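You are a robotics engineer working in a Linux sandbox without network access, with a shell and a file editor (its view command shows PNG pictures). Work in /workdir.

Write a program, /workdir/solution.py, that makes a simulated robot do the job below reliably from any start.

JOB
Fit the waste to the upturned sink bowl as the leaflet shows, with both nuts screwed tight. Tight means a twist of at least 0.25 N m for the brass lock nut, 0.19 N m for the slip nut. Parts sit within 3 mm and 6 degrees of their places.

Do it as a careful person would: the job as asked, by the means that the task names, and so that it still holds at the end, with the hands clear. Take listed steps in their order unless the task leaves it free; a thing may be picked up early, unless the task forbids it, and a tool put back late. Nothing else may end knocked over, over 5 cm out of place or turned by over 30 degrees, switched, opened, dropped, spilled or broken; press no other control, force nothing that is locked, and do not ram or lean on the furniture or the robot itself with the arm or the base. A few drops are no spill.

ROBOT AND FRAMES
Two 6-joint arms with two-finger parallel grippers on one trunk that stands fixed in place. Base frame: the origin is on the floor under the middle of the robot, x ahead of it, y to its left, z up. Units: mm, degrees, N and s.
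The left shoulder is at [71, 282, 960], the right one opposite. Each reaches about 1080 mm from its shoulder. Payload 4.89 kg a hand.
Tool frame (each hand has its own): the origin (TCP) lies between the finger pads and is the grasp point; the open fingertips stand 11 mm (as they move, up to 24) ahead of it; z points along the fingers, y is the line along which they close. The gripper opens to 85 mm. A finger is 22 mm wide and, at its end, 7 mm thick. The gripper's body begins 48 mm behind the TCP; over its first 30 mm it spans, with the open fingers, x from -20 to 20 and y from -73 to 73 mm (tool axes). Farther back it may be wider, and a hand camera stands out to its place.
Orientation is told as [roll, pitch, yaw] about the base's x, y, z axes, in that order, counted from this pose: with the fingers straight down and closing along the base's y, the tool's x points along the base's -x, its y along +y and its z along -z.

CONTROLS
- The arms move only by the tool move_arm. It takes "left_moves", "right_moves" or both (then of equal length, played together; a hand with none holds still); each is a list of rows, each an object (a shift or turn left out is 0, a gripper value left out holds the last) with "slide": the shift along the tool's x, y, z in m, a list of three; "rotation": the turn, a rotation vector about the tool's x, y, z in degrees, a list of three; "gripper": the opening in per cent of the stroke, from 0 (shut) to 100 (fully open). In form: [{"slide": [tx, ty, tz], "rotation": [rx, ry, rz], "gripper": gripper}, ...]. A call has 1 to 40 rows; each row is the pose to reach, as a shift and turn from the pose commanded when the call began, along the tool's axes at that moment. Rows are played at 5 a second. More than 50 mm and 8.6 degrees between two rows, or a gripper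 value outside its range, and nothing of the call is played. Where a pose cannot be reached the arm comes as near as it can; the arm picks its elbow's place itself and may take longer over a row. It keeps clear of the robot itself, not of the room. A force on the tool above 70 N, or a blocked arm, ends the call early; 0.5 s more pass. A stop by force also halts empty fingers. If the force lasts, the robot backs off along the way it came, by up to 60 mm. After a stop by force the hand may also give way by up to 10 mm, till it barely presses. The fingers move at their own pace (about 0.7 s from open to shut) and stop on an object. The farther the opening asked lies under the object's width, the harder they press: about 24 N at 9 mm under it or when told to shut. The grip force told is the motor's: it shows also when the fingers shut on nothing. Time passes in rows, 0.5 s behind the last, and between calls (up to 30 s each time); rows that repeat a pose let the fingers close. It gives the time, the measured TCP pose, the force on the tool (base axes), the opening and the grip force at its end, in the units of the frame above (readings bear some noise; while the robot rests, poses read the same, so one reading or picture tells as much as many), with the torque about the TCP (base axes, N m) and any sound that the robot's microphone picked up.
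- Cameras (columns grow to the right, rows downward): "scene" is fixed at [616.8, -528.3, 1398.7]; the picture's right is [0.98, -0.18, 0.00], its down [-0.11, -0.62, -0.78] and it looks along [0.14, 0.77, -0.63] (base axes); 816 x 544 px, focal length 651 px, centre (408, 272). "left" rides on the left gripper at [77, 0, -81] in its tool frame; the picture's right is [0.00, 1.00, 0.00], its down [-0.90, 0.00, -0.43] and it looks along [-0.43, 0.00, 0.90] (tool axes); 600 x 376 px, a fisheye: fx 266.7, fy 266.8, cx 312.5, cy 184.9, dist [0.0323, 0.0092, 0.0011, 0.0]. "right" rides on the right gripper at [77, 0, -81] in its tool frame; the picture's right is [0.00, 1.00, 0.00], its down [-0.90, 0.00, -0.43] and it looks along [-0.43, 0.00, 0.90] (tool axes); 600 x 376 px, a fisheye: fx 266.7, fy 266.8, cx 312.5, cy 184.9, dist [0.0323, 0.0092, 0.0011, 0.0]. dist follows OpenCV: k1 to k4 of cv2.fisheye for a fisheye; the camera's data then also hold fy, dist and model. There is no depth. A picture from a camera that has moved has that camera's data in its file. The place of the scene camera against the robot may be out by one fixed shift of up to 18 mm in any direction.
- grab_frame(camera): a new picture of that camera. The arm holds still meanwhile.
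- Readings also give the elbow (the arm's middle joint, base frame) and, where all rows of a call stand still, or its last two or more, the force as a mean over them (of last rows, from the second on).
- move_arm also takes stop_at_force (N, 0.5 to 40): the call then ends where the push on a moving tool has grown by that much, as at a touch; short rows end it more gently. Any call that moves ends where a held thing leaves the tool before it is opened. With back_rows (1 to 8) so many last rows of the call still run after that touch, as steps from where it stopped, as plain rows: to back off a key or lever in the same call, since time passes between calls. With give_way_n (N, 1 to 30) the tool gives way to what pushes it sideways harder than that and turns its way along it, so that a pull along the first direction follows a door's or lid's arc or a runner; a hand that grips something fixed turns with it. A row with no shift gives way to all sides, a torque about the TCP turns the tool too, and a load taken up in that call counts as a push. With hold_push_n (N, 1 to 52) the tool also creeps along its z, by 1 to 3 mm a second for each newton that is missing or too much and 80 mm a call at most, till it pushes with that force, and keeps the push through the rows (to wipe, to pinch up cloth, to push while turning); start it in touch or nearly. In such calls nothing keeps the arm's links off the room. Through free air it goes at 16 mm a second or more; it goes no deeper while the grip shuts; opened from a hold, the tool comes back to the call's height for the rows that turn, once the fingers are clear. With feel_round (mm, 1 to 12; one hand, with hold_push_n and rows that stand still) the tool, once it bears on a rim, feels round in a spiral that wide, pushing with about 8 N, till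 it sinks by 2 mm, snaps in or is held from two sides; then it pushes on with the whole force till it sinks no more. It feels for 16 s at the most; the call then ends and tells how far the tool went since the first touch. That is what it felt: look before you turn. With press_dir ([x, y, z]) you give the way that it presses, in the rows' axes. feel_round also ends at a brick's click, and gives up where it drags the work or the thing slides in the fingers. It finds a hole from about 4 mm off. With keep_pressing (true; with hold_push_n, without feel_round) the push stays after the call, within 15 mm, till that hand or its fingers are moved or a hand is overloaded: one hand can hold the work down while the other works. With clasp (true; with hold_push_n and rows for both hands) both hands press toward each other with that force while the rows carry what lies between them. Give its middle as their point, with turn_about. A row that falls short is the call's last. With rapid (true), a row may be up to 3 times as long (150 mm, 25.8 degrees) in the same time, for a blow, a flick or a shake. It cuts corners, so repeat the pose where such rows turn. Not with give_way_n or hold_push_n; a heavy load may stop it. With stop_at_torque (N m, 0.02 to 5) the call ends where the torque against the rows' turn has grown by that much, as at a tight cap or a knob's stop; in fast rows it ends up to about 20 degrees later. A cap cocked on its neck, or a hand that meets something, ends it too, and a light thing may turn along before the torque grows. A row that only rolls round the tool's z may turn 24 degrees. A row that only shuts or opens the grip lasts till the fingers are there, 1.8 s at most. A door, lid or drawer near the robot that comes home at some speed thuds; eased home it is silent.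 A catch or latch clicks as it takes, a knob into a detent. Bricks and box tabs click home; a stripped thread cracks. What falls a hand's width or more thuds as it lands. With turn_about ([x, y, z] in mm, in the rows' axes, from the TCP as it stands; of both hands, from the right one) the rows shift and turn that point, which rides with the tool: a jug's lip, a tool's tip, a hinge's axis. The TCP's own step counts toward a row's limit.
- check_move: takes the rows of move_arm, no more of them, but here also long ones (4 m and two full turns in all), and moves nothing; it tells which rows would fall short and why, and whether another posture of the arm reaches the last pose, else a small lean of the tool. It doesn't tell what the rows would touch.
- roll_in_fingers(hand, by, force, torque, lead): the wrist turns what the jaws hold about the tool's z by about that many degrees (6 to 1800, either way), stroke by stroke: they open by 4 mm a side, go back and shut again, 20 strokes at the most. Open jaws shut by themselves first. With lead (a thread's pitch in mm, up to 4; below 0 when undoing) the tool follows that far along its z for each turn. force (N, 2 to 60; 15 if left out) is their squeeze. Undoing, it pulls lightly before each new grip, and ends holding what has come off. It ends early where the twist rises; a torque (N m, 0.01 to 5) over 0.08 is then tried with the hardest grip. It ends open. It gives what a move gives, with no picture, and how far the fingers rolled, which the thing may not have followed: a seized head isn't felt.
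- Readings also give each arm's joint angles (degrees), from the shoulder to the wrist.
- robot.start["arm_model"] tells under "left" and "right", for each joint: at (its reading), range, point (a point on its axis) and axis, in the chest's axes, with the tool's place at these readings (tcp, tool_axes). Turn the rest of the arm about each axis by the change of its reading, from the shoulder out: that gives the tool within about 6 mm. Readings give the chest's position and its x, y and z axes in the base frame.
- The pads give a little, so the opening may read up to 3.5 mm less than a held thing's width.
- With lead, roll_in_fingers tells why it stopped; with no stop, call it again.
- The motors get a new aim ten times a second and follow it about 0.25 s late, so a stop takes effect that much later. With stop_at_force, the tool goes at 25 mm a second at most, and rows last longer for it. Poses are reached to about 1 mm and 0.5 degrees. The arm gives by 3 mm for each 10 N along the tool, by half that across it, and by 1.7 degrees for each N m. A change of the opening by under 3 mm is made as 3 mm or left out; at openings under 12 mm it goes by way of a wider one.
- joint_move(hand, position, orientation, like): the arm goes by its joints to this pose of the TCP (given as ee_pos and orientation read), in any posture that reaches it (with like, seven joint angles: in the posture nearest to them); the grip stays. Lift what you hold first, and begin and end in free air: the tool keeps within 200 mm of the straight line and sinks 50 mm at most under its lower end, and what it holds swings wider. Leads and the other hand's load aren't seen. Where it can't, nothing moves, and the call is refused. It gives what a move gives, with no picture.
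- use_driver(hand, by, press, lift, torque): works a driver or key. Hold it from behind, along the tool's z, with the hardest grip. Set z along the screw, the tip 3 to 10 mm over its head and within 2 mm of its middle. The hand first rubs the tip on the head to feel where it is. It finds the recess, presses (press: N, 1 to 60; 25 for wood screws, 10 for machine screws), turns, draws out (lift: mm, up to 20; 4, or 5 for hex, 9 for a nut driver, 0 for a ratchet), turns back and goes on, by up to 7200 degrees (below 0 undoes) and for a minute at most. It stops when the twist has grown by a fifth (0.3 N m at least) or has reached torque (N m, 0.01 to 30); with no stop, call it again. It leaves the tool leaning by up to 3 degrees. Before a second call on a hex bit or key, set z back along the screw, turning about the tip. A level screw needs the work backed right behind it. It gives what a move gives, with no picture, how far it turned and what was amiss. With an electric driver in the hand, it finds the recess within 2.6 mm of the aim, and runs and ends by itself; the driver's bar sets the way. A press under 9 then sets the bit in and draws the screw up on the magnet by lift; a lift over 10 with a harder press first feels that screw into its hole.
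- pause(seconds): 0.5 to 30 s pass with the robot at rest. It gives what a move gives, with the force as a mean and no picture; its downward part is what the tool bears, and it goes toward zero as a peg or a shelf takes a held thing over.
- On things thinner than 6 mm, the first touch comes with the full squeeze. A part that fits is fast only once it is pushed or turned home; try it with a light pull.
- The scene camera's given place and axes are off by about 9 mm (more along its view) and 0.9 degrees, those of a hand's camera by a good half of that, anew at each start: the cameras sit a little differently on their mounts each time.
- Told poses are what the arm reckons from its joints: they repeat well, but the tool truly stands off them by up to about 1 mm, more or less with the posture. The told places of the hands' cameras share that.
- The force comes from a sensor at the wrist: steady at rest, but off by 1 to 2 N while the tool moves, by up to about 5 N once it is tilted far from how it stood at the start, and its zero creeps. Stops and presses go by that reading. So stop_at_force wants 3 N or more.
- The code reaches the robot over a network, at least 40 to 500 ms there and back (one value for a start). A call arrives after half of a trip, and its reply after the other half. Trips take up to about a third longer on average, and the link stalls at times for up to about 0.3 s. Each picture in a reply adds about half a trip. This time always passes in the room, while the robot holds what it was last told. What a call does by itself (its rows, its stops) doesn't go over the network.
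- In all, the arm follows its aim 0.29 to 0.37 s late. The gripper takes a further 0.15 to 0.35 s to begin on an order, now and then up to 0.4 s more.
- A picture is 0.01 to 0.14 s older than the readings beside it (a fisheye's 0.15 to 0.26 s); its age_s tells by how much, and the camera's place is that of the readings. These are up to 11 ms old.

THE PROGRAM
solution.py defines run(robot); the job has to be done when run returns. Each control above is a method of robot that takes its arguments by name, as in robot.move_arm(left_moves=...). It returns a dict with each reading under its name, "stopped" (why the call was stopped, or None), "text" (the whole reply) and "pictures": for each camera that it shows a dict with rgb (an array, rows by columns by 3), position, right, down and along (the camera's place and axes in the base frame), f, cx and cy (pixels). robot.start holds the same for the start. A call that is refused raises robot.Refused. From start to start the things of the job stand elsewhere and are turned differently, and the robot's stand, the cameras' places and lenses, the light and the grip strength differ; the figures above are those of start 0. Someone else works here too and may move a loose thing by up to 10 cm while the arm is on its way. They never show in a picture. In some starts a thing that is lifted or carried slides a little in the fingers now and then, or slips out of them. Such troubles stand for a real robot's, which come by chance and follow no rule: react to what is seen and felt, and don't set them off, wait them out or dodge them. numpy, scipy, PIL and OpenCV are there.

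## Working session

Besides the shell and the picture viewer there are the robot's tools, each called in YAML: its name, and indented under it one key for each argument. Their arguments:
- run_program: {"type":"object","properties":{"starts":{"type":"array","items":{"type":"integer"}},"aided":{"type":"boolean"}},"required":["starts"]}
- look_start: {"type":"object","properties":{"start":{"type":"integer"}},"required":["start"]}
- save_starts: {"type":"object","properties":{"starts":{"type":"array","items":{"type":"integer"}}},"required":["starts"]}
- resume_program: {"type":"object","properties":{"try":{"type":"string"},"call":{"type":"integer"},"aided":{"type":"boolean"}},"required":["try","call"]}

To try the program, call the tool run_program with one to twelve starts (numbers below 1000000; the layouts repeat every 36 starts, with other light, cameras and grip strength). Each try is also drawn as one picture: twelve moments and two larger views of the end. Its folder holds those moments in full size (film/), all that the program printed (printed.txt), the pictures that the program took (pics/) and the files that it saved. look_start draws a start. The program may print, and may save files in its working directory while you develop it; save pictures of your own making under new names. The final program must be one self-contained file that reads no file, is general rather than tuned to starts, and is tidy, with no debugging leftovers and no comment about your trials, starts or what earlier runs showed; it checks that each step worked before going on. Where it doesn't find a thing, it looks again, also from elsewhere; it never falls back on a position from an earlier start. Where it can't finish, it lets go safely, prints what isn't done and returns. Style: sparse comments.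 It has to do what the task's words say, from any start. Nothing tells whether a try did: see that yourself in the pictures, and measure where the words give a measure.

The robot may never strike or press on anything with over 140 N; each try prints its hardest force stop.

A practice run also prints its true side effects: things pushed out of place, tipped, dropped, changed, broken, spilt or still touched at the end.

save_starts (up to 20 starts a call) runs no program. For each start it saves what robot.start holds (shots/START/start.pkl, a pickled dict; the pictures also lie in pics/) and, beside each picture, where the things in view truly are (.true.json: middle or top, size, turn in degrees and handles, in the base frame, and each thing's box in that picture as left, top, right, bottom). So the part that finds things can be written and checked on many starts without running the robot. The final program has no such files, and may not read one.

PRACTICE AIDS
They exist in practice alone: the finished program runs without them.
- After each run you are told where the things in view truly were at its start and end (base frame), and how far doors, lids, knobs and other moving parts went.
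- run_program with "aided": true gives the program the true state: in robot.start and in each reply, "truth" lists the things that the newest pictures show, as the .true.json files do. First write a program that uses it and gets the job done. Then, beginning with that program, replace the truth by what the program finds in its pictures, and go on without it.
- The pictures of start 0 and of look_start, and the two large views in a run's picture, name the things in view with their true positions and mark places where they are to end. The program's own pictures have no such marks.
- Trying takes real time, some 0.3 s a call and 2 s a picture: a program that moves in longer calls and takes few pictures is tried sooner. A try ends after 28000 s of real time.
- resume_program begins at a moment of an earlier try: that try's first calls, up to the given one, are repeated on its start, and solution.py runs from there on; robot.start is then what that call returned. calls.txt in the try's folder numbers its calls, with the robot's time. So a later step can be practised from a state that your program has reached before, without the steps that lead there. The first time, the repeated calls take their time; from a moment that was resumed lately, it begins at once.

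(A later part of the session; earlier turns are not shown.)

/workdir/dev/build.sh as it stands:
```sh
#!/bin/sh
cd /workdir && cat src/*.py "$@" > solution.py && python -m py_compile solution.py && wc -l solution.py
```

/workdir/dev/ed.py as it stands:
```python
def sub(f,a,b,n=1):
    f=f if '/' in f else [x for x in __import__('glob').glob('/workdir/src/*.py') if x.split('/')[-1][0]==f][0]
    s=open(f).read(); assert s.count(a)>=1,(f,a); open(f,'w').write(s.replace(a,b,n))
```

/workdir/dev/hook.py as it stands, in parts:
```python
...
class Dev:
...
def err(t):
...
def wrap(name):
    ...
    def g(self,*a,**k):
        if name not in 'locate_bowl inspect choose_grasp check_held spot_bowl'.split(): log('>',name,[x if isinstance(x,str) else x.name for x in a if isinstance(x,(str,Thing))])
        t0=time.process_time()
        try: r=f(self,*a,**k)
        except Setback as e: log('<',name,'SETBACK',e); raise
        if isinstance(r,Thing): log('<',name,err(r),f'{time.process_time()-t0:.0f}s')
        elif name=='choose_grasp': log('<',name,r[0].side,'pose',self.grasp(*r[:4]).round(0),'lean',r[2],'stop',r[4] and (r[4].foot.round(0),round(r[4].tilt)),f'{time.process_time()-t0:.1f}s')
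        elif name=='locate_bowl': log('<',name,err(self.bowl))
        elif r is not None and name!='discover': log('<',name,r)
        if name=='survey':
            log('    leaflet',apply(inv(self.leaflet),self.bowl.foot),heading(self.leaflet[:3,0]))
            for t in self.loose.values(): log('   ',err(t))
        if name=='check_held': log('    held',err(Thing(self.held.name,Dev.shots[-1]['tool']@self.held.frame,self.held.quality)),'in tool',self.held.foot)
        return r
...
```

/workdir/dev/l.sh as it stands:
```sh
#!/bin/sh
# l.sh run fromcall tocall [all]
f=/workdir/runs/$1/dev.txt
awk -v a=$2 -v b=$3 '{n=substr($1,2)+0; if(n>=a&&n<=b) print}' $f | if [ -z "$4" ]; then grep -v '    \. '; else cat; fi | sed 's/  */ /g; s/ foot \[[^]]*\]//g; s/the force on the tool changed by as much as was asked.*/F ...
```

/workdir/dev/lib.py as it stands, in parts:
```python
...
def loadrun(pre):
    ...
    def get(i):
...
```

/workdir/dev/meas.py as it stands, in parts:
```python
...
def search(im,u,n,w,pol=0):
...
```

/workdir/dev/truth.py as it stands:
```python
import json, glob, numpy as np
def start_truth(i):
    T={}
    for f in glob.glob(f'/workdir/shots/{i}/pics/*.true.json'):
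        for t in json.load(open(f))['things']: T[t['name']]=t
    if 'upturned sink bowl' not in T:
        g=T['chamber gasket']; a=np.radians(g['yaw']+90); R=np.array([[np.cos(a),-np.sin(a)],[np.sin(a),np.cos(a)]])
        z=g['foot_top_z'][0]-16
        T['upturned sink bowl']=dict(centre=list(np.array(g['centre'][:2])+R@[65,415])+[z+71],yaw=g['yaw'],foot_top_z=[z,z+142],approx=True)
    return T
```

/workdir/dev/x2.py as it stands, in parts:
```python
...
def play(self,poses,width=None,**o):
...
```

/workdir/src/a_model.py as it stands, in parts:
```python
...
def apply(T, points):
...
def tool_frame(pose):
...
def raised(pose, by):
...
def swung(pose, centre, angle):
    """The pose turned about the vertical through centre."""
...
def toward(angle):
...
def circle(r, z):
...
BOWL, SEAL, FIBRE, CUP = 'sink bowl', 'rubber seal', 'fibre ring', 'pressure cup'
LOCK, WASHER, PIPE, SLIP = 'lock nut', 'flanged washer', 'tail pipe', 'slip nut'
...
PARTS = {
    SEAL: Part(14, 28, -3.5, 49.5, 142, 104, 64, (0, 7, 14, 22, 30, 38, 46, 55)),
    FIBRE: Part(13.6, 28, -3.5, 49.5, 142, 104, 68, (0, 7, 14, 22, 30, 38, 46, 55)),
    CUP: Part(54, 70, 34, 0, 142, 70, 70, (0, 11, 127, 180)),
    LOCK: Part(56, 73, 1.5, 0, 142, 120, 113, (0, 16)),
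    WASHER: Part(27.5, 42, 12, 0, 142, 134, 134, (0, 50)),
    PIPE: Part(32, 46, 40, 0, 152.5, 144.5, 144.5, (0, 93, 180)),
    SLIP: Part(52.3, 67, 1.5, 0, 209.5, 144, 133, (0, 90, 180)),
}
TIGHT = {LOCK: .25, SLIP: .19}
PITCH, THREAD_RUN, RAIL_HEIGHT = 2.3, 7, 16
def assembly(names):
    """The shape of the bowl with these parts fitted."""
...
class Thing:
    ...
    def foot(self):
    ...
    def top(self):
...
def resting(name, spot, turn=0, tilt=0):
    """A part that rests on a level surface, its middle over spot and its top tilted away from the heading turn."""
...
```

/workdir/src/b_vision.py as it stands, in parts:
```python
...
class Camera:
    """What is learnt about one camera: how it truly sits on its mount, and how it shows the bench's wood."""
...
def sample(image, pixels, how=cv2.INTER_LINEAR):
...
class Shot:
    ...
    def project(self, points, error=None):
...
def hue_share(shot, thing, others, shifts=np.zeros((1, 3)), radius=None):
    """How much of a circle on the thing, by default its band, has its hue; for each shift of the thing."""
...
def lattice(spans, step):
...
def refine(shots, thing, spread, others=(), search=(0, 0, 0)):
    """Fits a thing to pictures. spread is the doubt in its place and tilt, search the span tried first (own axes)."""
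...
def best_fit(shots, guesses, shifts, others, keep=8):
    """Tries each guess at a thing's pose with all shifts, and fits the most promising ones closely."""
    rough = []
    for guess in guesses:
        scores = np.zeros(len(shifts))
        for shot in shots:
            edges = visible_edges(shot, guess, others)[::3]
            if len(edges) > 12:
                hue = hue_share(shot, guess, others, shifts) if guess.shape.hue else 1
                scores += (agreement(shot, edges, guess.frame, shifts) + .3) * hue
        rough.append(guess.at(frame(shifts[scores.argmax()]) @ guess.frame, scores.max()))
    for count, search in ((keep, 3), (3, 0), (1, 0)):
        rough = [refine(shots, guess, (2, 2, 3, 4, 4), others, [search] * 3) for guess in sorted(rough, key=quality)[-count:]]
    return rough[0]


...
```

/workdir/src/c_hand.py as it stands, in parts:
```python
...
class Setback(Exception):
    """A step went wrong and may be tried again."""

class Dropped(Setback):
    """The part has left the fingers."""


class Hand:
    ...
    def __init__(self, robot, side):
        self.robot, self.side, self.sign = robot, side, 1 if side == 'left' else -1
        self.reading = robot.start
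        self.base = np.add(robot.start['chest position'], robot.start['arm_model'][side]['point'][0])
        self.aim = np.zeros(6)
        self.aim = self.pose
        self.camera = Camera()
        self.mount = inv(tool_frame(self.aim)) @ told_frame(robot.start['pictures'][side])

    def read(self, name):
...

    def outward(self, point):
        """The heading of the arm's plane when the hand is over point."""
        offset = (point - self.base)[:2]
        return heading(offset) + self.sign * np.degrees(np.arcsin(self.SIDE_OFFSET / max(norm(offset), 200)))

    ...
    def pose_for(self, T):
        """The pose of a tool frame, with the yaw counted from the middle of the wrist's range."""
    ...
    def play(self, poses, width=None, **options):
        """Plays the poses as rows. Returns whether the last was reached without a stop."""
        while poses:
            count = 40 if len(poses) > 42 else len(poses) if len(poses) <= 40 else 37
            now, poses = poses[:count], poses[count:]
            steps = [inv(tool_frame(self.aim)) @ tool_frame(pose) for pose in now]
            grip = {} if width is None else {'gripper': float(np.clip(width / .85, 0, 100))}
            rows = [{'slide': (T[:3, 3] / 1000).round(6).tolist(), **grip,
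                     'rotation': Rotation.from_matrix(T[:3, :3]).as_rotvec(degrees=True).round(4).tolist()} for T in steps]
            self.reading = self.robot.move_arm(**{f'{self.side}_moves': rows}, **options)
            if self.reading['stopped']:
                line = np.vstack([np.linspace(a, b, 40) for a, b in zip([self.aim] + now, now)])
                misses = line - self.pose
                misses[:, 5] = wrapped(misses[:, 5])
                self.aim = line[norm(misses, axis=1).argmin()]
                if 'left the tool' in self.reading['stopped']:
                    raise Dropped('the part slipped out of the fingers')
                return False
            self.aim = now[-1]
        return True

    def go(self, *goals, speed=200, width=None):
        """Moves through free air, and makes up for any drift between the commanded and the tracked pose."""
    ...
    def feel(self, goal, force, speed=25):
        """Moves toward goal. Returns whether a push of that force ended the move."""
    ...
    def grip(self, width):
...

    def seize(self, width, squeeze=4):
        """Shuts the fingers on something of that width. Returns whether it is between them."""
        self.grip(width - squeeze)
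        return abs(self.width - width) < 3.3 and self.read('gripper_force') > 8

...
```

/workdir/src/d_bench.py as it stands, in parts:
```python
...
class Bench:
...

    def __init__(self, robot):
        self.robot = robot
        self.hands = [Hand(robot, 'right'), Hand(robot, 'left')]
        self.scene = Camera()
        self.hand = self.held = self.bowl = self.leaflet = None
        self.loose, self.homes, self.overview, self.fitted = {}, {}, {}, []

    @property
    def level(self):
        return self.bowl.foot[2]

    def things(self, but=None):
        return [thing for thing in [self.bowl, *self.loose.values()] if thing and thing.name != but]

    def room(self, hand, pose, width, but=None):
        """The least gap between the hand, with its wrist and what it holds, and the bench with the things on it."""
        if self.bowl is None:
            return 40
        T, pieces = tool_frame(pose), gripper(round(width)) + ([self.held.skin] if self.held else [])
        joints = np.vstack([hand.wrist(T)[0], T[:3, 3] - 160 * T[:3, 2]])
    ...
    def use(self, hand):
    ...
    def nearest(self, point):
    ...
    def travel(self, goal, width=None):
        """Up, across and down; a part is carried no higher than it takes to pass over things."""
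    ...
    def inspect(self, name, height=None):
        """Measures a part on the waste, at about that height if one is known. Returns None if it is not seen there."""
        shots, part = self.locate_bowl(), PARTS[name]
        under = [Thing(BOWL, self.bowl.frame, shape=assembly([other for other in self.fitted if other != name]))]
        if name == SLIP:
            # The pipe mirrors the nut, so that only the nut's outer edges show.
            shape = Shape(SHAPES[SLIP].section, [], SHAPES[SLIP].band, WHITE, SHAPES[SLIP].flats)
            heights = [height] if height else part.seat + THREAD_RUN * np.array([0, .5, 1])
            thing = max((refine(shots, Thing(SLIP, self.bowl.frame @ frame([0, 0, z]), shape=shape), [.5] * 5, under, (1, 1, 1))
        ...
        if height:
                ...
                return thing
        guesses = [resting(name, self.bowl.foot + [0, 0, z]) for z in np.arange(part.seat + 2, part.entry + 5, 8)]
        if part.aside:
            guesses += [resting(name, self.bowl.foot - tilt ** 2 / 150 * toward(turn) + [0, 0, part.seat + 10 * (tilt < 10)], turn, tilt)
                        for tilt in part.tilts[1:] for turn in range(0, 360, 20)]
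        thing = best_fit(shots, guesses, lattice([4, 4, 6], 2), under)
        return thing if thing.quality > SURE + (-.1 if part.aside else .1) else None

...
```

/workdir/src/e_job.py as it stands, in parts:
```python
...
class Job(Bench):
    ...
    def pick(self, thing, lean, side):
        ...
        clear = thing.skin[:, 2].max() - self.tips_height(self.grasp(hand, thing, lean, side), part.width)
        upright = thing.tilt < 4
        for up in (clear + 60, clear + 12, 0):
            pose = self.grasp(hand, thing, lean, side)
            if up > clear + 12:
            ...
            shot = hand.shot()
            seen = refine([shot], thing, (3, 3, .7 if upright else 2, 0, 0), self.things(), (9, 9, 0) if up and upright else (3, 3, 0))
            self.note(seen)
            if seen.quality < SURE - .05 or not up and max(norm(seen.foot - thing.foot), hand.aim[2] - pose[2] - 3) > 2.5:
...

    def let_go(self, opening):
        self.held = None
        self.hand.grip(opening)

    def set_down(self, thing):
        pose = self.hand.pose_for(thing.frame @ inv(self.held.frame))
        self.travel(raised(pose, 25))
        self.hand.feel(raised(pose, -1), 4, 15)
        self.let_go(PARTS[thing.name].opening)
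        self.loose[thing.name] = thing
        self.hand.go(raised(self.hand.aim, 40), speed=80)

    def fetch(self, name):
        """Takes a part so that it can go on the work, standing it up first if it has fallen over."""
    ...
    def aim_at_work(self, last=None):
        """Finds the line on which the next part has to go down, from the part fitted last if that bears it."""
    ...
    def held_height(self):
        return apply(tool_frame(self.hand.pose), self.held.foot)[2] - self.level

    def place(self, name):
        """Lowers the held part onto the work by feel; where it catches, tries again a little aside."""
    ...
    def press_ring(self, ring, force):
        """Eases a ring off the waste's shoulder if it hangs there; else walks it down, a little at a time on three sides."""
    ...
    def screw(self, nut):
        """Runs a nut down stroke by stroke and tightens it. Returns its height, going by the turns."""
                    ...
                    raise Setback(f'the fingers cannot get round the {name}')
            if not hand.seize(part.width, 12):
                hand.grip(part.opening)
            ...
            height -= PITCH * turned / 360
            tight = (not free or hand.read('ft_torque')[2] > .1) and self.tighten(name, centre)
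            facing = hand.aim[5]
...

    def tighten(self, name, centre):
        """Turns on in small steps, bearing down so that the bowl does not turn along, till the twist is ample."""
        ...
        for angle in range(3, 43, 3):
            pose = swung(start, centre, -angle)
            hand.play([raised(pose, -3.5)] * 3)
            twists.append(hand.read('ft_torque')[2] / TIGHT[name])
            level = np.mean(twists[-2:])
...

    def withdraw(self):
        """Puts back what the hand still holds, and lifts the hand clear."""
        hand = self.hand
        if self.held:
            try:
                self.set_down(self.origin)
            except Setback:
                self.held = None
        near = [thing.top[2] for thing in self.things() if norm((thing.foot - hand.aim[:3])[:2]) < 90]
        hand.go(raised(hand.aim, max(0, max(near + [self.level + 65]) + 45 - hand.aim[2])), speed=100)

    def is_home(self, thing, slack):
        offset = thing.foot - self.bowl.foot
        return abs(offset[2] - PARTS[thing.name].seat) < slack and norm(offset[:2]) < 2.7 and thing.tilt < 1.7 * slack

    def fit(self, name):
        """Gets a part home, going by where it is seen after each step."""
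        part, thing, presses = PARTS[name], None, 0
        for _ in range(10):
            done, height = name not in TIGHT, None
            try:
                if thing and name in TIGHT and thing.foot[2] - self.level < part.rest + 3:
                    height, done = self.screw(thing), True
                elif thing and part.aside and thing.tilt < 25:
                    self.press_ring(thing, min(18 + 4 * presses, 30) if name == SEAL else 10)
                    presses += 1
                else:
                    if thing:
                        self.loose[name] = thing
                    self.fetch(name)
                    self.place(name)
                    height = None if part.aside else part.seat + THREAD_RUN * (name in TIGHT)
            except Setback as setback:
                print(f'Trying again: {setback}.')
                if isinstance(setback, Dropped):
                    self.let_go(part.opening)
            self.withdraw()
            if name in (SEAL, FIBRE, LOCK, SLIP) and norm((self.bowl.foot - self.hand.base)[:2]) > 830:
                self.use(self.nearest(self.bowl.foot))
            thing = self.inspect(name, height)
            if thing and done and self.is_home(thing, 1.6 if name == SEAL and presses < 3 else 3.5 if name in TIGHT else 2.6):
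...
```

```bash
cd /workdir && for s in 1 21 24 27; do echo == $s; W=150 dev/l.sh 020_start$s 0 900 | grep "DROP\|RESULT\|< identify\|SETB\|stop (\|pick False" | sed 's/ yaw.*//'; done
```

```text
== 1
[25 80s p11] DROP tail pipe row 2 of 26
[41 108s p18] < identify tail pipe q0.81 tilt 0.4 | err [-0.4 0.9 0.9] true z 731 tilt 0
[51 124s p22] RESULT ok tail pipe
[65 152s p25] DROP flanged washer row 21 of 31
[81 180s p32] < identify flanged washer q0.88 tilt 1.1 | err [-0.2 1. -0.4] true z 731 tilt 180
[91 195s p36] RESULT ok flanged washer
[105 220s p39] DROP slip nut row 7 of 29
[121 248s p46] < identify slip nut q0.92 tilt 0.2 | err [11.9 28.2 0.4] true z 731 tilt 0
[131 264s p50] < check_held SETBACK the bowl has moved
[131 264s p50] RESULT FAIL slip nut the bowl has moved [ -78.18 -147.2 7.61] 0
[147 294s p53] DROP lock nut row 14 of 26
[163 322s p60] < identify lock nut q0.97 tilt 0.4 | err [-54.4 82.3 0.4] true z 731 tilt 0
[175 347s p64] < check_held SETBACK the bowl has moved
[175 347s p64] RESULT FAIL lock nut the bowl has moved [ 113.74 -226.19 4.6 ] 0
[191 384s p67] DROP pressure cup row 15 of 25
[207 414s p74] < identify pressure cup q0.93 tilt 179.7 | err [13. 1.9 0.8] true z 731 tilt 0
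[207 414s p74] < choose_grasp SETBACK no hand can get at the pressure cup
[207 414s p74] RESULT FAIL pressure cup no hand can get at the pressure cup [219.58 -81.07 20.65] 0
[220 445s p77] DROP fibre ring row 8 of 22
[236 476s p84] < identify fibre ring q0.93 tilt 11.0 | err [ 35.7 -35.9 -3.9] true z 747 tilt 0
[246 499s p88] < check_held SETBACK the bowl has moved
[246 499s p88] RESULT FAIL fibre ring the bowl has moved [-145.2 143.2 16.66] 0
[262 535s p91] DROP rubber seal row 13 of 26
[278 565s p98] < identify rubber seal q0.88 tilt 36.7 | err [130.1 -22.9 16.5] true z 747 tilt 0
[288 589s p102] < check_held SETBACK the bowl has moved
[288 589s p102] RESULT FAIL rubber seal the bowl has moved [-241.47 33.85 17.71] 0
== 21
[25 81s p11] DROP tail pipe row 10 of 29
[41 107s p18] < identify tail pipe q0.80 tilt 0.2 | err [ 0.7 -1.4 -0.1] true z 741 tilt 0
[51 121s p22] < check_held SETBACK the bowl has moved
[51 121s p22] RESULT FAIL tail pipe the bowl has moved [ -89.81 -120.77 62.63] 0
[66 147s p25] DROP flanged washer row 8 of 24
[82 173s p32] < identify flanged washer q0.86 tilt 0.9 | err [ 0.9 -0.7 -0.9] true z 741 tilt 0
[92 188s p36] < check_held SETBACK the bowl has moved
[92 188s p36] RESULT FAIL flanged washer the bowl has moved [ -38.44 -126.6 39.5 ] 0
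[107 217s p39] DROP slip nut row 24 of 28
[124 252s p46] < identify slip nut q0.34 tilt 178.5 | err [852.2 205.5 751. ] true z 1 tilt 0
[129 269s p48] < identify slip nut q0.30 tilt 87.5 | err [541.4 44.1 751.4] true z 1 tilt 0
[133 275s p50] < identify slip nut q0.42 tilt 88.5 | err [612.6 28. 769.1] true z 1 tilt 0
[145 309s p55] < identify slip nut q0.33 tilt 84.2 | err [595.8 23.8 756.8] true z 1 tilt 0
[149 316s p57] < identify slip nut q0.29 tilt 90.8 | err [534.5 44.6 752.5] true z 1 tilt 0
[161 337s p63] < identify slip nut q0.38 tilt 90.8 | err [794.3 20.1 759.2] true z 1 tilt 0
[175 374s p69] < identify slip nut q0.31 tilt 178.2 | err [845.2 192.9 755.3] true z 1 tilt 0
[175 374s p69] < find SETBACK the slip nut is not to be found
[175 374s p69] RESULT FAIL slip nut the slip nut is not to be found [-619.56 -128.54 -731.5 ] 0
[186 396s p72] DROP lock nut row 19 of 25
[202 423s p79] < identify lock nut q0.94 tilt 0.7 | err [ 1.4 -0.9 0.3] true z 741 tilt 0
[212 438s p83] < check_held SETBACK the bowl has moved
[212 438s p83] RESULT FAIL lock nut the bowl has moved [-140.6 -35.54 34.55] 0
[228 469s p86] DROP pressure cup row 20 of 24
[244 495s p93] < identify pressure cup q0.52 tilt 132.2 | err [ 31.7 25.1 -69.8] true z 827 tilt 22
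[248 502s p95] < identify pressure cup q0.24 tilt 9.8 | err [ 204.5 -131.1 -81.7] true z 827 tilt 22
[260 539s p100] < identify pressure cup q0.55 tilt 128.9 | err [ 31.4 36.4 -73. ] true z 827 tilt 22
[260 539s p100] < choose_grasp SETBACK no hand can get at the pressure cup
[260 539s p100] RESULT FAIL pressure cup no hand can get at the pressure cup [ -0.33 -2.76 125.95] 22
[272 570s p103] DROP fibre ring row 23 of 26
[278 578s p105] RESULT on waste fibre ring q0.47 tilt 36.8 | err [ 1.4 -0. -6.4] true z 825 tilt 38
[288 597s p108] DROP rubber seal row 8 of 26
[304 626s p115] < identify rubber seal q0.83 tilt 4.5 | err [-0.1 -1.1 -0.5] true z 743 tilt 4
[314 657s p118] < pick False
[326 685s p123] < identify rubber seal q0.83 tilt 4.3 | err [ 0.1 -1. -0.7] true z 743 tilt 4
[336 715s p126] < pick False
[348 743s p131] < identify rubber seal q0.83 tilt 4.4 | err [-0.5 -1.2 -0.2] true z 743 tilt 4
[358 773s p134] < pick False
[370 801s p139] < identify rubber seal q0.83 tilt 4.7 | err [ 0.2 -1.3 -0.5] true z 743 tilt 4
[381 832s p143] < check_held SETBACK the bowl has moved
[381 832s p143] RESULT FAIL rubber seal the bowl has moved [-31.34 156.75 38.2 ] 4
== 24
[20 78s p10] < pick False
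[31 100s p15] < identify tail pipe q0.71 tilt 0.3 | err [ 0. -0. 1.2] true z 730 tilt 0
[41 121s p18] DROP tail pipe row 4 of 29
[57 153s p25] < identify tail pipe q0.71 tilt 0.2 | err [-1.1 0.2 2. ] true z 730 tilt 0
[67 172s p29] RESULT ok tail pipe
[81 203s p32] DROP flanged washer row 17 of 20
[87 214s p34] RESULT on waste flanged washer q0.87 tilt 0.1 | err [-0.6 0.3 0.6] true z 864 tilt 0
[97 236s p37] DROP slip nut row 10 of 33
[113 268s p44] < identify slip nut q0.59 tilt 15.1 | err [-0.8 0.3 1.3] true z 730 tilt 17
[120 281s p47] < pick False
[131 304s p52] < identify slip nut q0.60 tilt 13.2 | err [-0.9 -0.1 2. ] true z 730 tilt 17
[138 317s p55] < pick False
[149 340s p60] < identify slip nut q0.54 tilt 171.7 | err [-0.4 2.1 13.2] true z 730 tilt 17
[153 349s p62] < identify slip nut q0.62 tilt 13.7 | err [-0.9 -0.2 1.8] true z 730 tilt 17
[158 358s p64] < pick False
[169 381s p69] < identify slip nut q0.62 tilt 14.1 | err [-0.9 -0.1 1.5] true z 730 tilt 17
[174 391s p71] < pick False
[185 413s p76] < identify slip nut q0.53 tilt 0.3 | err [-1.9 -1.6 0.4] true z 730 tilt 17
[189 421s p78] < identify slip nut q0.63 tilt 14.4 | err [-0.8 0. 1.3] true z 730 tilt 17
[194 431s p80] < pick False
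[206 455s p85] < identify slip nut q0.59 tilt 15.1 | err [-1. 0. 2.] true z 730 tilt 17
[213 468s p88] < pick False
[224 491s p93] < identify slip nut q0.62 tilt 15.3 | err [-0.8 0.2 1.8] true z 730 tilt 17
[231 504s p96] < pick False
[232 507s p96] RESULT FAIL slip nut the slip nut cannot be gripped [ -86.83 -142.05 16.02] 17
[241 520s p99] < pick False
[252 543s p104] < identify lock nut q0.70 tilt 0.6 | err [-0.6 0.7 2.4] true z 730 tilt 0
[260 558s p107] < pick False
[271 580s p112] < identify lock nut q0.66 tilt 0.1 | err [-0.3 0.1 2.4] true z 730 tilt 0
[279 595s p115] < pick False
[290 618s p120] < identify lock nut q0.71 tilt 1.0 | err [-0.3 -0.1 2.5] true z 730 tilt 0
[298 632s p123] < pick False
[309 655s p128] < identify lock nut q0.73 tilt 0.4 | err [-0.2 0.4 2. ] true z 730 tilt 0
[317 669s p131] < pick False
[328 692s p136] < identify lock nut q0.76 tilt 0.6 | err [-0.8 -0.3 1.9] true z 730 tilt 0
[336 706s p139] < pick False
[347 729s p144] < identify lock nut q0.77 tilt 0.6 | err [-0.9 0. 2.3] true z 730 tilt 0
[355 743s p147] < pick False
[356 746s p147] RESULT FAIL lock nut the lock nut cannot be gripped [-100.83 -179.05 5.02] 0
[367 771s p150] DROP pressure cup row 28 of 31
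[373 783s p152] RESULT on waste pressure cup q0.63 tilt 1.0 | err [-0.2 0.9 1.2] true z 796 tilt 1
[385 815s p155] DROP fibre ring row 13 of 25
[409 868s p166] < identify fibre ring q0.93 tilt 38.3 | err [-0.2 -0.1 1.5] true z 729 tilt 38
[419 893s p170] < check_held SETBACK the bowl has moved
[419 893s p170] RESULT FAIL fibre ring the bowl has moved [ 37.09 107.37 65.91] 38
[434 925s p173] DROP rubber seal row 2 of 23
[450 961s p180] < identify rubber seal q0.90 tilt 0.8 | err [0. 0.1 1.4] true z 746 tilt 0
[460 986s p184] < check_held SETBACK the bowl has moved
[460 986s p184] RESULT FAIL rubber seal the bowl has moved [-68.8 205.55 48.94] 0
== 27
[24 78s p11] DROP tail pipe row 9 of 22
[40 106s p18] < identify tail pipe q0.65 tilt 90.3 | err [ 0.6 -0.9 -1.5] true z 736 tilt 95
[51 131s p22] RESULT ok tail pipe
[66 166s p25] DROP flanged washer row 8 of 21
[82 195s p32] < identify flanged washer q0.87 tilt 0.5 | err [42.5 68.3 0.9] true z 746 tilt 0
[92 211s p36] < check_held SETBACK the bowl has moved
[92 211s p36] RESULT FAIL flanged washer the bowl has moved [-110.97 133.65 38.84] 180
[107 243s p39] DROP slip nut row 13 of 30
[123 271s p46] < identify slip nut q0.53 tilt 91.6 | err [-125.4 -914.6 777.8] true z 6 tilt 180
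[127 281s p48] < identify slip nut q0.21 tilt 89.2 | err [-406.6 -750.3 771.1] true z 6 tilt 180
[131 289s p50] < identify slip nut q0.22 tilt 92.0 | err [-361.3 -945.7 751.9] true z 6 tilt 180
[145 326s p55] < identify slip nut q0.21 tilt 88.6 | err [-396.4 -748.1 768.5] true z 6 tilt 180
[149 335s p57] < identify slip nut q0.45 tilt 88.9 | err [-356.9 -952.7 750.6] true z 6 tilt 180
[165 376s p63] < identify slip nut q0.47 tilt 90.7 | err [-116.9 -912.4 774.2] true z 6 tilt 180
[177 401s p69] < identify slip nut q0.43 tilt 92.4 | err [-126.9 -712.1 757.1] true z 6 tilt 180
[177 401s p69] < find SETBACK the slip nut is not to be found
[177 401s p69] RESULT FAIL slip nut the slip nut is not to be found [ 313.64 843.33 -732.06] 180
[188 421s p72] DROP lock nut row 3 of 26
[205 456s p79] < identify lock nut q0.95 tilt 0.2 | err [-0.5 0.8 0. ] true z 746 tilt 0
[215 483s p82] < pick SETBACK the part slipped out of the fingers
[215 483s p82] RESULT FAIL lock nut the part slipped out of the fingers [ -41.09 -221.71 4.55] 0
[232 521s p85] DROP pressure cup row 10 of 26
[248 550s p92] < identify pressure cup q0.90 tilt 0.9 | err [-0.3 0.2 -0.9] true z 746 tilt 1
[258 568s p96] < check_held SETBACK the bowl has moved
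[258 568s p96] RESULT FAIL pressure cup the bowl has moved [ 51.79 -152.9 52.35] 1
[274 605s p99] DROP fibre ring row 9 of 24
[290 638s p106] < identify fibre ring q0.94 tilt 11.8 | err [-0. 0.5 0. ] true z 747 tilt 11
[301 663s p110] < check_held SETBACK the bowl has moved
[301 663s p110] RESULT FAIL fibre ring the bowl has moved [ 40.94 153.66 43.58] 11
[316 690s p113] DROP rubber seal row 1 of 25
[332 723s p120] < identify rubber seal q0.84 tilt 0.3 | err [ 0.2 -0.2 -0.4] true z 762 tilt 0
[342 747s p124] < check_held SETBACK the bowl has moved
[342 747s p124] RESULT FAIL rubber seal the bowl has moved [-87.04 202.45 47.6 ] 0
```

```bash
cd /workdir && W=190 dev/l.sh 020_start24 113 120 all | tail -12; echo; W=190 dev/l.sh 020_start24 153 158 | tail -5;  echo; W=190 dev/l.sh 020_start21 304 314 all | tail -14; python dev/see.py 020_start24 200 2 43:SLIP 44:SLIP 45:SLIP 46:SLIP; mv v/a.jpg v/b.jpg; python dev/see.py 020_start21 200 2 114:SEAL 115:SEAL 116:SEAL 117:SEAL; python -c "
import cv2,numpy as np
cv2.imwrite('v/a.jpg',np.vstack([cv2.imread('v/b.jpg'),cv2.imread('v/a.jpg')]))"
```

```text
[113 268s p44] < identify slip nut q0.59 tilt 15.1 | err [-0.8 0.3 1.3] true z 730 tilt 17 yaw -129 1s
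[113 268s p44] < find slip nut q0.59 tilt 15.1 | err [-0.8 0.3 1.3] true z 730 tilt 17 yaw -129 2s
[113 268s p44] < choose_grasp right pose [ 698. -166. 762. -3. -6. 24.] lean -9 stop None 0.2s
[113 268s p44] > pick ['slip nut']
[114 273s p44] . r 10 [697.5, -165.9, 844.8] [-3.5, -5.5, 23.6] F [0.47, 0.35, -0.13] T [-0.05, 0.0, 0.01] w 85.1 g 0.0 
[115 273s p45] note slip nut q0.63 tilt 15.1 | err [-1.3 0.5 2.2] true z 730 tilt 17 yaw -129;
[116 276s p45] . r 3 [697.5, -165.9, 844.9] [-3.5, -5.5, 23.6] F [0.22, 0.42, 0.13] T [-0.09, 0.03, 0.01] w 67.1 g 0.1 
[117 277s p45] . r 4 [696.8, -165.2, 798.1] [-3.9, -5.7, 25.7] F [0.2, 0.46, 0.1] T [-0.05, 0.01, 0.02] w 67.1 g 0.1 
[118 277s p46] note slip nut q0.47 tilt 15.1 | err [-1. 0.3 0.2] true z 730 tilt 17 yaw -129;
[119 281s p46] . r 10 {'stop_at_force': 4} [697.0, -165.1, 761.2] [-4.1, -5.4, 26.1] F [-0.03, 0.52, 0.36] T [-0.06, 0.04, 0.0] w 67.1 g 0.0 
[120 281s p47] note slip nut q0.35 tilt 15.1 | err [-0.9 0.2 -0.1] true z 730 tilt 17 yaw -129;
[120 281s p47] < pick False

[153 349s p62] < choose_grasp right pose [ 698. -167. 762. -4. -7. 52.] lean -6 stop None 0.2s
[153 349s p62] > pick ['slip nut']
[155 353s p63] note slip nut q0.61 tilt 13.7 | err [-1. 0.2 2.1] true z 730 tilt 17 yaw -129;
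[158 358s p64] note slip nut q0.42 tilt 13.7 | err [-1.1 -0.1 1.1] true z 730 tilt 17 yaw -129;
[158 358s p64] < pick False

[304 626s p115] < find rubber seal q0.83 tilt 4.5 | err [-0.1 -1.1 -0.5] true z 743 tilt 4 yaw -92 11s
[304 626s p115] < choose_grasp right pose [806. 81. 767. 0. -1. 86.] lean -3 stop None 0.3s
[305 641s p115] . l 24 [389.3, 419.2, 1100.1] [0.0, -0.2, 0.2] F [-0.26, -0.26, 0.29] T [0.11, 0.03, 0.0] w 85.1 g 0.0 
[305 641s p115] > pick ['rubber seal']
[306 647s p115] . r 27 [806.2, 81.9, 838.7] [0.0, -1.3, 86.5] F [0.19, 0.55, -0.17] T [-0.1, 0.06, 0.05] w 85.1 g 0.1 
[307 647s p116] note rubber seal q0.90 tilt 4.5 | err [ 1.5 -0.8 0. ] true z 743 tilt 4 yaw -92;
[308 650s p116] . r 3 [806.2, 81.9, 838.9] [0.0, -1.3, 86.5] F [0.09, 0.61, 0.23] T [-0.11, 0.04, 0.05] w 27.9 g 0.0 
[309 651s p116] . r 4 [808.3, 81.9, 791.5] [0.0, -1.3, 86.5] F [0.32, 0.6, -0.33] T [-0.1, 0.05, 0.05] w 27.9 g 0.0 
[310 651s p117] note rubber seal q0.83 tilt 4.5 | err [ 1.3 -0.9 -0.1] true z 743 tilt 4 yaw -92;
[311 653s p117] . r 7 {'stop_at_force': 4} [808.0, 81.9, 767.4] [0.0, -1.3, 86.5] F [0.04, 0.4, -0.24] T [-0.07, 0.02, 0.05] w 27.9 g 0.1 
[312 653s p118] note rubber seal q0.76 tilt 4.5 | err [ 1.4 -1. 0.1] true z 743 tilt 4 yaw -92;
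[313 655s p118] . r 3 [808.0, 81.9, 767.5] [0.0, -1.3, 86.5] F [0.06, 0.36, -0.22] T [-0.09, 0.0, 0.03] w 13.7 g 6.4 
[314 657s p118] . r 3 [808.0, 81.9, 767.4] [0.0, -1.3, 86.5] F [0.1, 0.36, -0.34] T [-0.07, 0.02, 0.03] w 27.9 g 0.2 
[314 657s p118] < pick False
```

View /workdir/v/a.jpg

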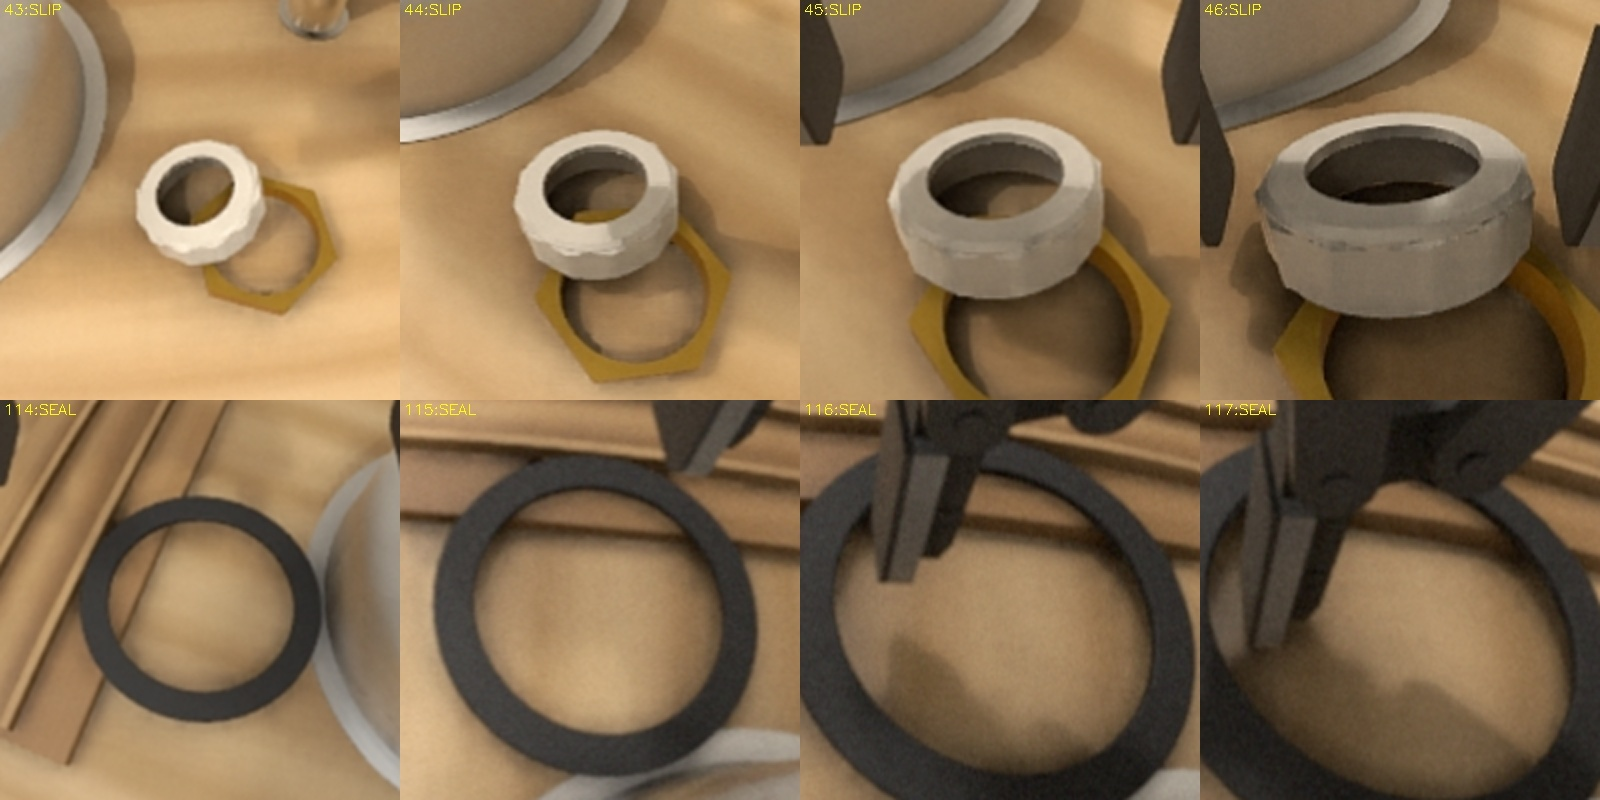

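```bash
cd /workdir && cat > dev/margins.py <<'E'
import re,glob,sys,collections
Q=collections.defaultdict(list)
for pre in sys.argv[1:]:
  for f in sorted(glob.glob(f'runs/{pre}*/dev.txt')):
    run=f.split('/')[1].replace('_start','/'); stage=None; L=open(f).read().split('\n')
    for i,l in enumerate(L):
        if '> pick' in l: stage=0
        if '< pick' in l: stage=None
        m=re.search(r'note (\w+ \w+) q([\d.]+)',l)
        if m and stage is not None:
            Q['pick%d'%stage,m[1]].append((float(m[2]),run)); stage+=1
            g=re.search(r' w ([\d.]+) g ([\d.]+)',L[i+1])
            if stage==3 and g: Q['grip',m[1]].append((float(g[2]),run))
        elif m and m[1]=='sink bowl': Q['heldbowl',m[1]].append((float(m[2]),run))
        m=re.search(r'(held|< inspect|< locate_bowl|\]    ) (\w+ \w+) q([\d.]+)',l)
        if m: Q[m[1].strip('<] ') or 'survey',m[2]].append((float(m[3]),run))
for k in sorted(set(k[0] for k in Q)):
    print(k,'|',' ; '.join(f"{n.split()[0][:4]} {min(v)[1]}:"+','.join(str(x[0]).lstrip('0') for x in sorted(v)[:3]) for (kk,n),v in sorted(Q.items()) if kk==k))
E
python dev/margins.py 016 017 019; python dev/margins.py 020 | grep grip
cat > dev/t14.py <<'E'
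exec(open('/workdir/dev/lib.py').read())
D,get=loadrun('020_start24')
for i in (43,44,45,46):
    s=get(i); u=s.truth[SLIP]; c=np.array(u['centre'])
    t=best_fit([s],[resting(SLIP,np.r_[c[:2],730],a,17) for a in range(0,360,20)],lattice([3,3,3],1.5),[])
    P=apply(t.frame,circle(20.5,17)[::8,:3]); print(t.quality,t.tilt,hue_share(s,t,[]),(sample(s.tones,s.project(P))-s.camera.wood).T)
E
python dev/t14.py
```

```text
grip | fibr 019/0:18.2,21.8,23.9 ; flan 019/13:18.0,18.1,21.0 ; lock 019/13:17.8,18.6,21.0 ; pres 019/0:18.4,18.5,20.8 ; rubb 019/0:9.0,9.5,23.2 ; slip 019/13:18.2,18.9,20.9 ; tail 019/0:18.4,21.2,21.9
held | fibr 017/4:.73,.74,.76 ; flan 016/33:.66,.68,.7 ; lock 016/3:.87,.88,.89 ; pres 017/11:.76,.77,.77 ; rubb 019/13:.71,.77,.79 ; slip 016/24:.71,.71,.72 ; tail 016/2:.66,.68,.69
heldbowl | sink 019/21:.68,.7,.7
inspect | fibr 017/13:.58,.86,.87 ; flan 016/33:.76,.78,.79 ; lock 016/3:.83,.83,.84 ; pres 019/0:.53,.72,.72 ; rubb 017/13:.53,.58,.65 ; slip 019/21:.48,.5,.54 ; tail 016/3:.69,.7,.71
locate_bowl | sink 019/21:.54,.55,.55
pick0 | fibr 016/3:.24,.92,.92 ; flan 016/3:.81,.86,.86 ; lock 017/1:.9,.9,.91 ; pres 019/0:.0,.85,.86 ; rubb 017/13:.0,.0,.85 ; slip 016/2:.81,.81,.82 ; tail 017/4:.7,.73,.75
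pick1 | fibr 017/15:.81,.81,.87 ; flan 016/3:.71,.74,.75 ; lock 017/4:.0,.9,.92 ; pres 016/3:.84,.84,.84 ; rubb 017/13:.0,.0,.78 ; slip 016/24:.78,.79,.83 ; tail 019/0:.12,.79,.81
pick2 | fibr 017/15:.81,.82,.82 ; flan 016/3:.69,.7,.73 ; lock 017/4:.9,.9,.92 ; pres 017/4:.82,.83,.83 ; rubb 017/13:.0,.01,.76 ; slip 016/24:.72,.76,.8 ; tail 017/27:.8,.84,.84
pick3 | fibr 017/4:.71,.79,.79 ; flan 016/33:.66,.68,.68 ; lock 016/2:.19,.87,.91 ; pres 017/11:.76,.77,.78 ; rubb 017/13:.0,.01,.77 ; slip 016/24:.71,.71,.71 ; tail 016/2:.66,.68,.74
pick4 | fibr 016/3:.65 ; flan 017/11:.81 ; lock 017/4:.94 ; rubb 017/13:.0,.0 ; sink 017/27:.65,.66,.68
pick5 | flan 017/11:.76 ; lock 017/4:.9,.91,.93 ; sink 016/3:.95 ; slip 016/24:.58,.77
pick6 | flan 017/11:.86 ; sink 017/4:.74,.75,.75
pick7 | lock 017/1:.94 ; sink 017/11:.77
pick8 | sink 017/1:.76
survey | fibr 019/0:.84,.87,.87 ; flan 017/1:.7,.76,.77 ; gree 016/2:.83,.83,.83 ; lock 017/13:.82,.82,.82 ; pres 019/0:.85,.85,.86 ; rubb 017/21:.4,.61,.63 ; slip 016/2:.73,.73,.73 ; spla 017/21:.64,.64,.66 ; tail 019/13:.64,.7,.7
grip | fibr 020/24:15.9,17.5,19.3 ; flan 020/1:16.9,17.1,18.2 ; lock 020/1:16.5,17.0,20.8 ; pres 020/27:20.9,21.1,22.1 ; rubb 020/21:6.1,6.4,8.0 ; slip 020/24:16.3,16.8,17.3 ; tail 020/24:15.5,16.1,20.6
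0.9113257236791229 16.64262720741119 [1.] [[ 0.41  0.38  0.36  0.33  0.33  0.42  0.41]
 [-0.18 -0.17 -0.17 -0.16 -0.16 -0.18 -0.17]
 [ 0.29  0.29  0.28  0.28  0.28  0.28  0.29]]
0.8912890379559526 16.632344846228502 [1.] [[ 0.25 -0.11  0.23  0.24  0.25  0.25  0.27]
 [-0.16 -0.14 -0.17 -0.16 -0.17 -0.17 -0.17]
 [ 0.28  0.24  0.28  0.28  0.27  0.28  0.28]]
0.8779182170991442 16.521205358504904 [1.] [[-0.12  0.21  0.21  0.21 -0.17 -0.27 -0.16]
 [-0.15 -0.16 -0.16 -0.16 -0.15 -0.15 -0.15]
 [ 0.25  0.28  0.28  0.29  0.23  0.25  0.25]]
0.9001209278564484 16.750244595658135 [0.85] [[-0.39  0.13  0.14  0.11 -0.52 -0.48 -0.38]
 [-0.14 -0.17 -0.16 -0.16 -0.14 -0.15 -0.15]
 [ 0.25  0.28  0.28  0.28  0.24  0.25  0.25]]
```

```bash
cd /workdir && grep -h -A14 "> tighten" runs/019_start{0,13,21}/dev.txt | awk '/tighten/{printf "\n%s %s %s ",$4,$6,$7; next} match($0,/T \[[^]]*\]/){s=substr($0,RSTART,RLENGTH); n=split(s,a,","); printf "%s",a[3]}' | tr -d ']'; python - <<'E'
exec(open('dev/ed.py').read())
sub('c','''    def seize(self, width, squeeze=4):''','''    def seize(self, width, squeeze=7):''')
sub('c',"self.read('gripper_force') > 8","self.read('gripper_force') > 5")
sub('b','((keep, 3), (3, 0), (1, 0))','((keep, 3), (3, 2), (2, 1), (1, 0))')
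sub('a','(0, 90, 180))','(0, 17, 90, 180))')
sub('d','''        guesses = [resting(name, self.bowl.foot + [0, 0, z]) for z in np.arange(part.seat + 2, part.entry + 5, 8)]
        if part.aside:
            guesses += [resting(name, self.bowl.foot - tilt ** 2 / 150 * toward(turn) + [0, 0, part.seat + 10 * (tilt < 10)], turn, tilt)
                        for tilt in part.tilts[1:] for turn in range(0, 360, 20)]
''','''        spots = [self.bowl.foot + [0, 0, z] for z in np.arange(part.seat + 2, part.entry + 5, 8)]
        guesses = [resting(name, spot) for spot in spots]
        for turn in range(0, 360, 20):
            if part.aside:
                guesses += [resting(name, spots[tilt < 10] - tilt ** 2 / 150 * toward(turn), turn, tilt) for tilt in part.tilts[1:]]
            else:
                guesses += [resting(name, spot, turn, 18) for spot in spots]
''')
sub('e','''            seen = refine([shot], thing, (3, 3, .7 if upright else 2, 0, 0), self.things(), (9, 9, 0) if up and upright else (3, 3, 0))
''','''            seen = refine([shot], thing, doubt, self.things(), (9, 9, 0) if up and upright else (3, 3, 0))
''')
sub('e','''        upright = thing.tilt < 4
''','''        upright = thing.tilt < 4
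        doubt = (3, 3, .7, 0, 0) if upright else (3, 3, 2, .5, .5)
''')
sub('e','''            if not hand.seize(part.width, 12):''','''            idle = hand.twist
            if not hand.seize(part.width, 12):''')
sub('e',"tight = (not free or hand.read('ft_torque')[2] > .1) and self.tighten(name, centre)","tight = (not free or hand.twist - idle > .1) and self.tighten(TIGHT[name], idle)")
sub('e','''    def tighten(self, name, centre):''','''    def tighten(self, needed, idle):''')
sub('e','''            pose = swung(start, centre, -angle)
            hand.play([raised(pose, -3.5)] * 3)
            twists.append(hand.read('ft_torque')[2] / TIGHT[name])''','''            pose = swung(start, self.bowl.foot, -angle)
            hand.play([raised(pose, -3.5)] * 3)
            twists.append((hand.twist - idle) / needed)''')
sub('c','''    def outward(self, point):''','''    @property
    def twist(self):
        return self.read('ft_torque')[2]

    def outward(self, point):''')
E
grep -h " w 7[23]\.. \| w 6[67]\.. " runs/019_start13/dev.txt | awk 'match($0,/T \[[^]]*\]/){s=substr($0,RSTART,RLENGTH); n=split(s,a,","); printf "%s",a[3]}' | tr -d ']'
```

```text
> ['lock nut'  0.22 0.3 0.31 0.34 0.35 0.41 0.43 0.47 0.37
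< True   -0.01 -0.01 -0.12 -0.02
> ['slip nut'  0.17 0.18 0.2 0.26 0.27 0.3 0.34 0.58 0.47
< True   -0.02 -0.01 -0.07 -0.09
> ['lock nut'  0.26 0.23 0.38 0.38 0.36 0.43 0.47 0.4
< True   0.02 -0.01 -0.04 -0.05 -0.04
> ['slip nut'  0.27 0.33 0.31 0.32 0.68 0.47
< True   -0.04 -0.03 -0.03 -0.02 -0.06
> ['lock nut'  0.3 0.34 0.4 0.42 0.43 0.48 0.42
< True   0.03 0.03 0.03 0.05 -0.04 0.0 -0.01 -0.03 0.02 -0.01 0.01 0.0 -0.01 -0.01 -0.01 -0.01 -0.02 -0.01 -0.01 -0.03 -0.01 -0.02 -0.02 -0.01 -0.01 -0.02 -0.02 -0.04 -0.02 -0.01 0.02 -0.01 -0.02 -0.02 -0.01 -0.01 -0.03 -0.01 -0.01 -0.01 -0.01 -0.02 -0.04 0.0 -0.03 -0.02 -0.05 -0.01 0.0 -0.02 0.0 0.0 -0.03 -0.02 -0.02 -0.04 -0.03 -0.03
```

```bash
cd /workdir && python - <<'E'
exec(open('dev/ed.py').read())
sub('c','''class Dropped(Setback):
    """The part has left the fingers."""
''','''def persist(step, *arguments):
    """Gives a step three tries."""
    for _ in range(2):
        try:
            return step(*arguments)
        except Setback as setback:
            print(f'Trying again: {setback}.')
    return step(*arguments)
''')
sub('c','''        self.camera = Camera()
''','''        self.camera, self.held = Camera(), None
''')
sub('c','''            self.reading = self.robot.move_arm(**{f'{self.side}_moves': rows}, **options)
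''','''            try:
                self.reading = self.robot.move_arm(**{f'{self.side}_moves': rows}, **options)
            except self.robot.Refused as refusal:
                raise Setback(f'a move was refused ({refusal})')
''')
sub('c','''                if 'left the tool' in self.reading['stopped']:
                    raise Dropped('the part slipped out of the fingers')
''','''                if self.held and 'left the tool' in self.reading['stopped']:
                    self.let_go(PARTS[self.held.name].opening)
                    raise Setback('the part slipped out of the fingers')
''')
sub('c','''    def seize(self''','''    def let_go(self, opening):
        self.held = None
        self.grip(opening)

    def seize(self''')
sub('e','''    def let_go(self, opening):
        self.held = None
        self.hand.grip(opening)

''','')
sub('d','self.hand = self.held = self.bowl = self.leaflet = None','self.hand, self.bowl, self.leaflet = self.hands[0], None, None')
sub('e','''    def set_down(self, thing):
        pose = self.hand.pose_for(thing.frame @ inv(self.held.frame))
        self.travel(raised(pose, 25))
        self.hand.feel(raised(pose, -1), 4, 15)
        self.let_go(PARTS[thing.name].opening)
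        self.loose[thing.name] = thing
        self.hand.go(raised(self.hand.aim, 40), speed=80)
''','''    def set_down(self, thing):
        hand = self.hand
        pose = hand.pose_for(thing.frame @ inv(hand.held.frame))
        self.travel(raised(pose, 25))
        hand.feel(raised(pose, -1), 4, 15)
        hand.let_go(PARTS[thing.name].opening)
        self.loose[thing.name] = thing
        hand.go(raised(hand.aim, 40), speed=80)
''')
sub('e','apply(tool_frame(self.hand.pose), self.held.foot)','apply(tool_frame(self.hand.pose), self.hand.held.foot)')
import re
for f in ('src/d_bench.py','src/e_job.py'):
    s=open(f).read(); s=re.sub(r'self\.held\b','hand.held',s).replace('self.let_go','hand.let_go'); open(f,'w').write(s)
s=open('src/e_job.py').read()
s=s[:s.index('    def withdraw(self):')]+'''    def withdraw(self):
        """Puts back what the hand still holds, and lifts the hand clear."""
        hand = self.hand
        if hand.held:
            self.set_down(self.origin)
        if self.bowl:
            near = [thing.top[2] for thing in self.things() if norm((thing.foot - hand.aim[:3])[:2]) < 90]
            hand.go(raised(hand.aim, max(0, max(near + [self.level + 65]) + 45 - hand.aim[2])), speed=100)

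    def review(self, name, height):
        self.withdraw()
        if name in (SEAL, FIBRE, LOCK, SLIP) and norm((self.bowl.foot - self.hand.base)[:2]) > 830:
            self.use(self.nearest(self.bowl.foot))
        return self.inspect(name, height)

    def is_home(self, thing, slack):
        offset = thing.foot - self.bowl.foot
        return abs(offset[2] - PARTS[thing.name].seat) < slack and norm(offset[:2]) < 2.7 and thing.tilt < 1.7 * slack

    def fit(self, name):
        """Gets a part home, going by where it is seen after each step."""
        part, thing, presses, setbacks = PARTS[name], None, 0, []
        for _ in range(12):
            done, height = name not in TIGHT, None
            try:
                if thing and name in TIGHT and thing.foot[2] - self.level < part.rest + 3 and thing.tilt < 8:
                    height, done = self.screw(thing), True
                elif thing and part.aside and thing.tilt < 25:
                    self.press_ring(thing, min(18 + 4 * presses, 30) if name == SEAL else 10)
                    presses += 1
                else:
                    if thing:
                        self.loose[name] = thing
                    self.fetch(name)
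                    self.place(name)
                    height = None if part.aside else part.seat + THREAD_RUN * (name in TIGHT)
            except Setback as setback:
                setbacks.append(str(setback))
                if setbacks.count(str(setback)) == 5:
                    raise
                print(f'Trying again: {setback}.')
            thing = persist(self.review, name, height)
            if thing and done and self.is_home(thing, 1.6 if name == SEAL and presses < 3 else 3.5 if name in TIGHT else 2.6):
                self.fitted.append(name)
                self.loose.pop(name, None)
                self.bowl.shape = assembly(self.fitted)
                return self.aim_at_work(thing)
            self.measured_by = None
        raise Setback(f'the {name} does not go home')

    def stand_clear(self):
        self.withdraw()
        for hand in self.hands:
            self.use(hand)


def run(robot):
    job = Job(robot)
    try:
        persist(job.survey)
        for name in PARTS:
            job.fit(name)
    except Setback as setback:
        print(f'Stopped because {setback}. Not fitted: {", ".join(name for name in PARTS if name not in job.fitted)}.')
    try:
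        persist(job.stand_clear)
    except Setback as setback:
        print(f'The hands may not be clear, because {setback}.')
'''
open('src/e_job.py','w').write(s)
sub('dev/hook.py','''err(Thing(self.held.name,Dev.shots[-1]['tool']@self.held.frame,self.held.quality)),'in tool',self.held.foot)''','''err(Thing(self.hand.held.name,Dev.shots[-1]['tool']@self.hand.held.frame,self.hand.held.quality)),'in tool',self.hand.held.foot)''')
E
dev/build.sh dev/hook.py
```

```text
1367 solution.py
```

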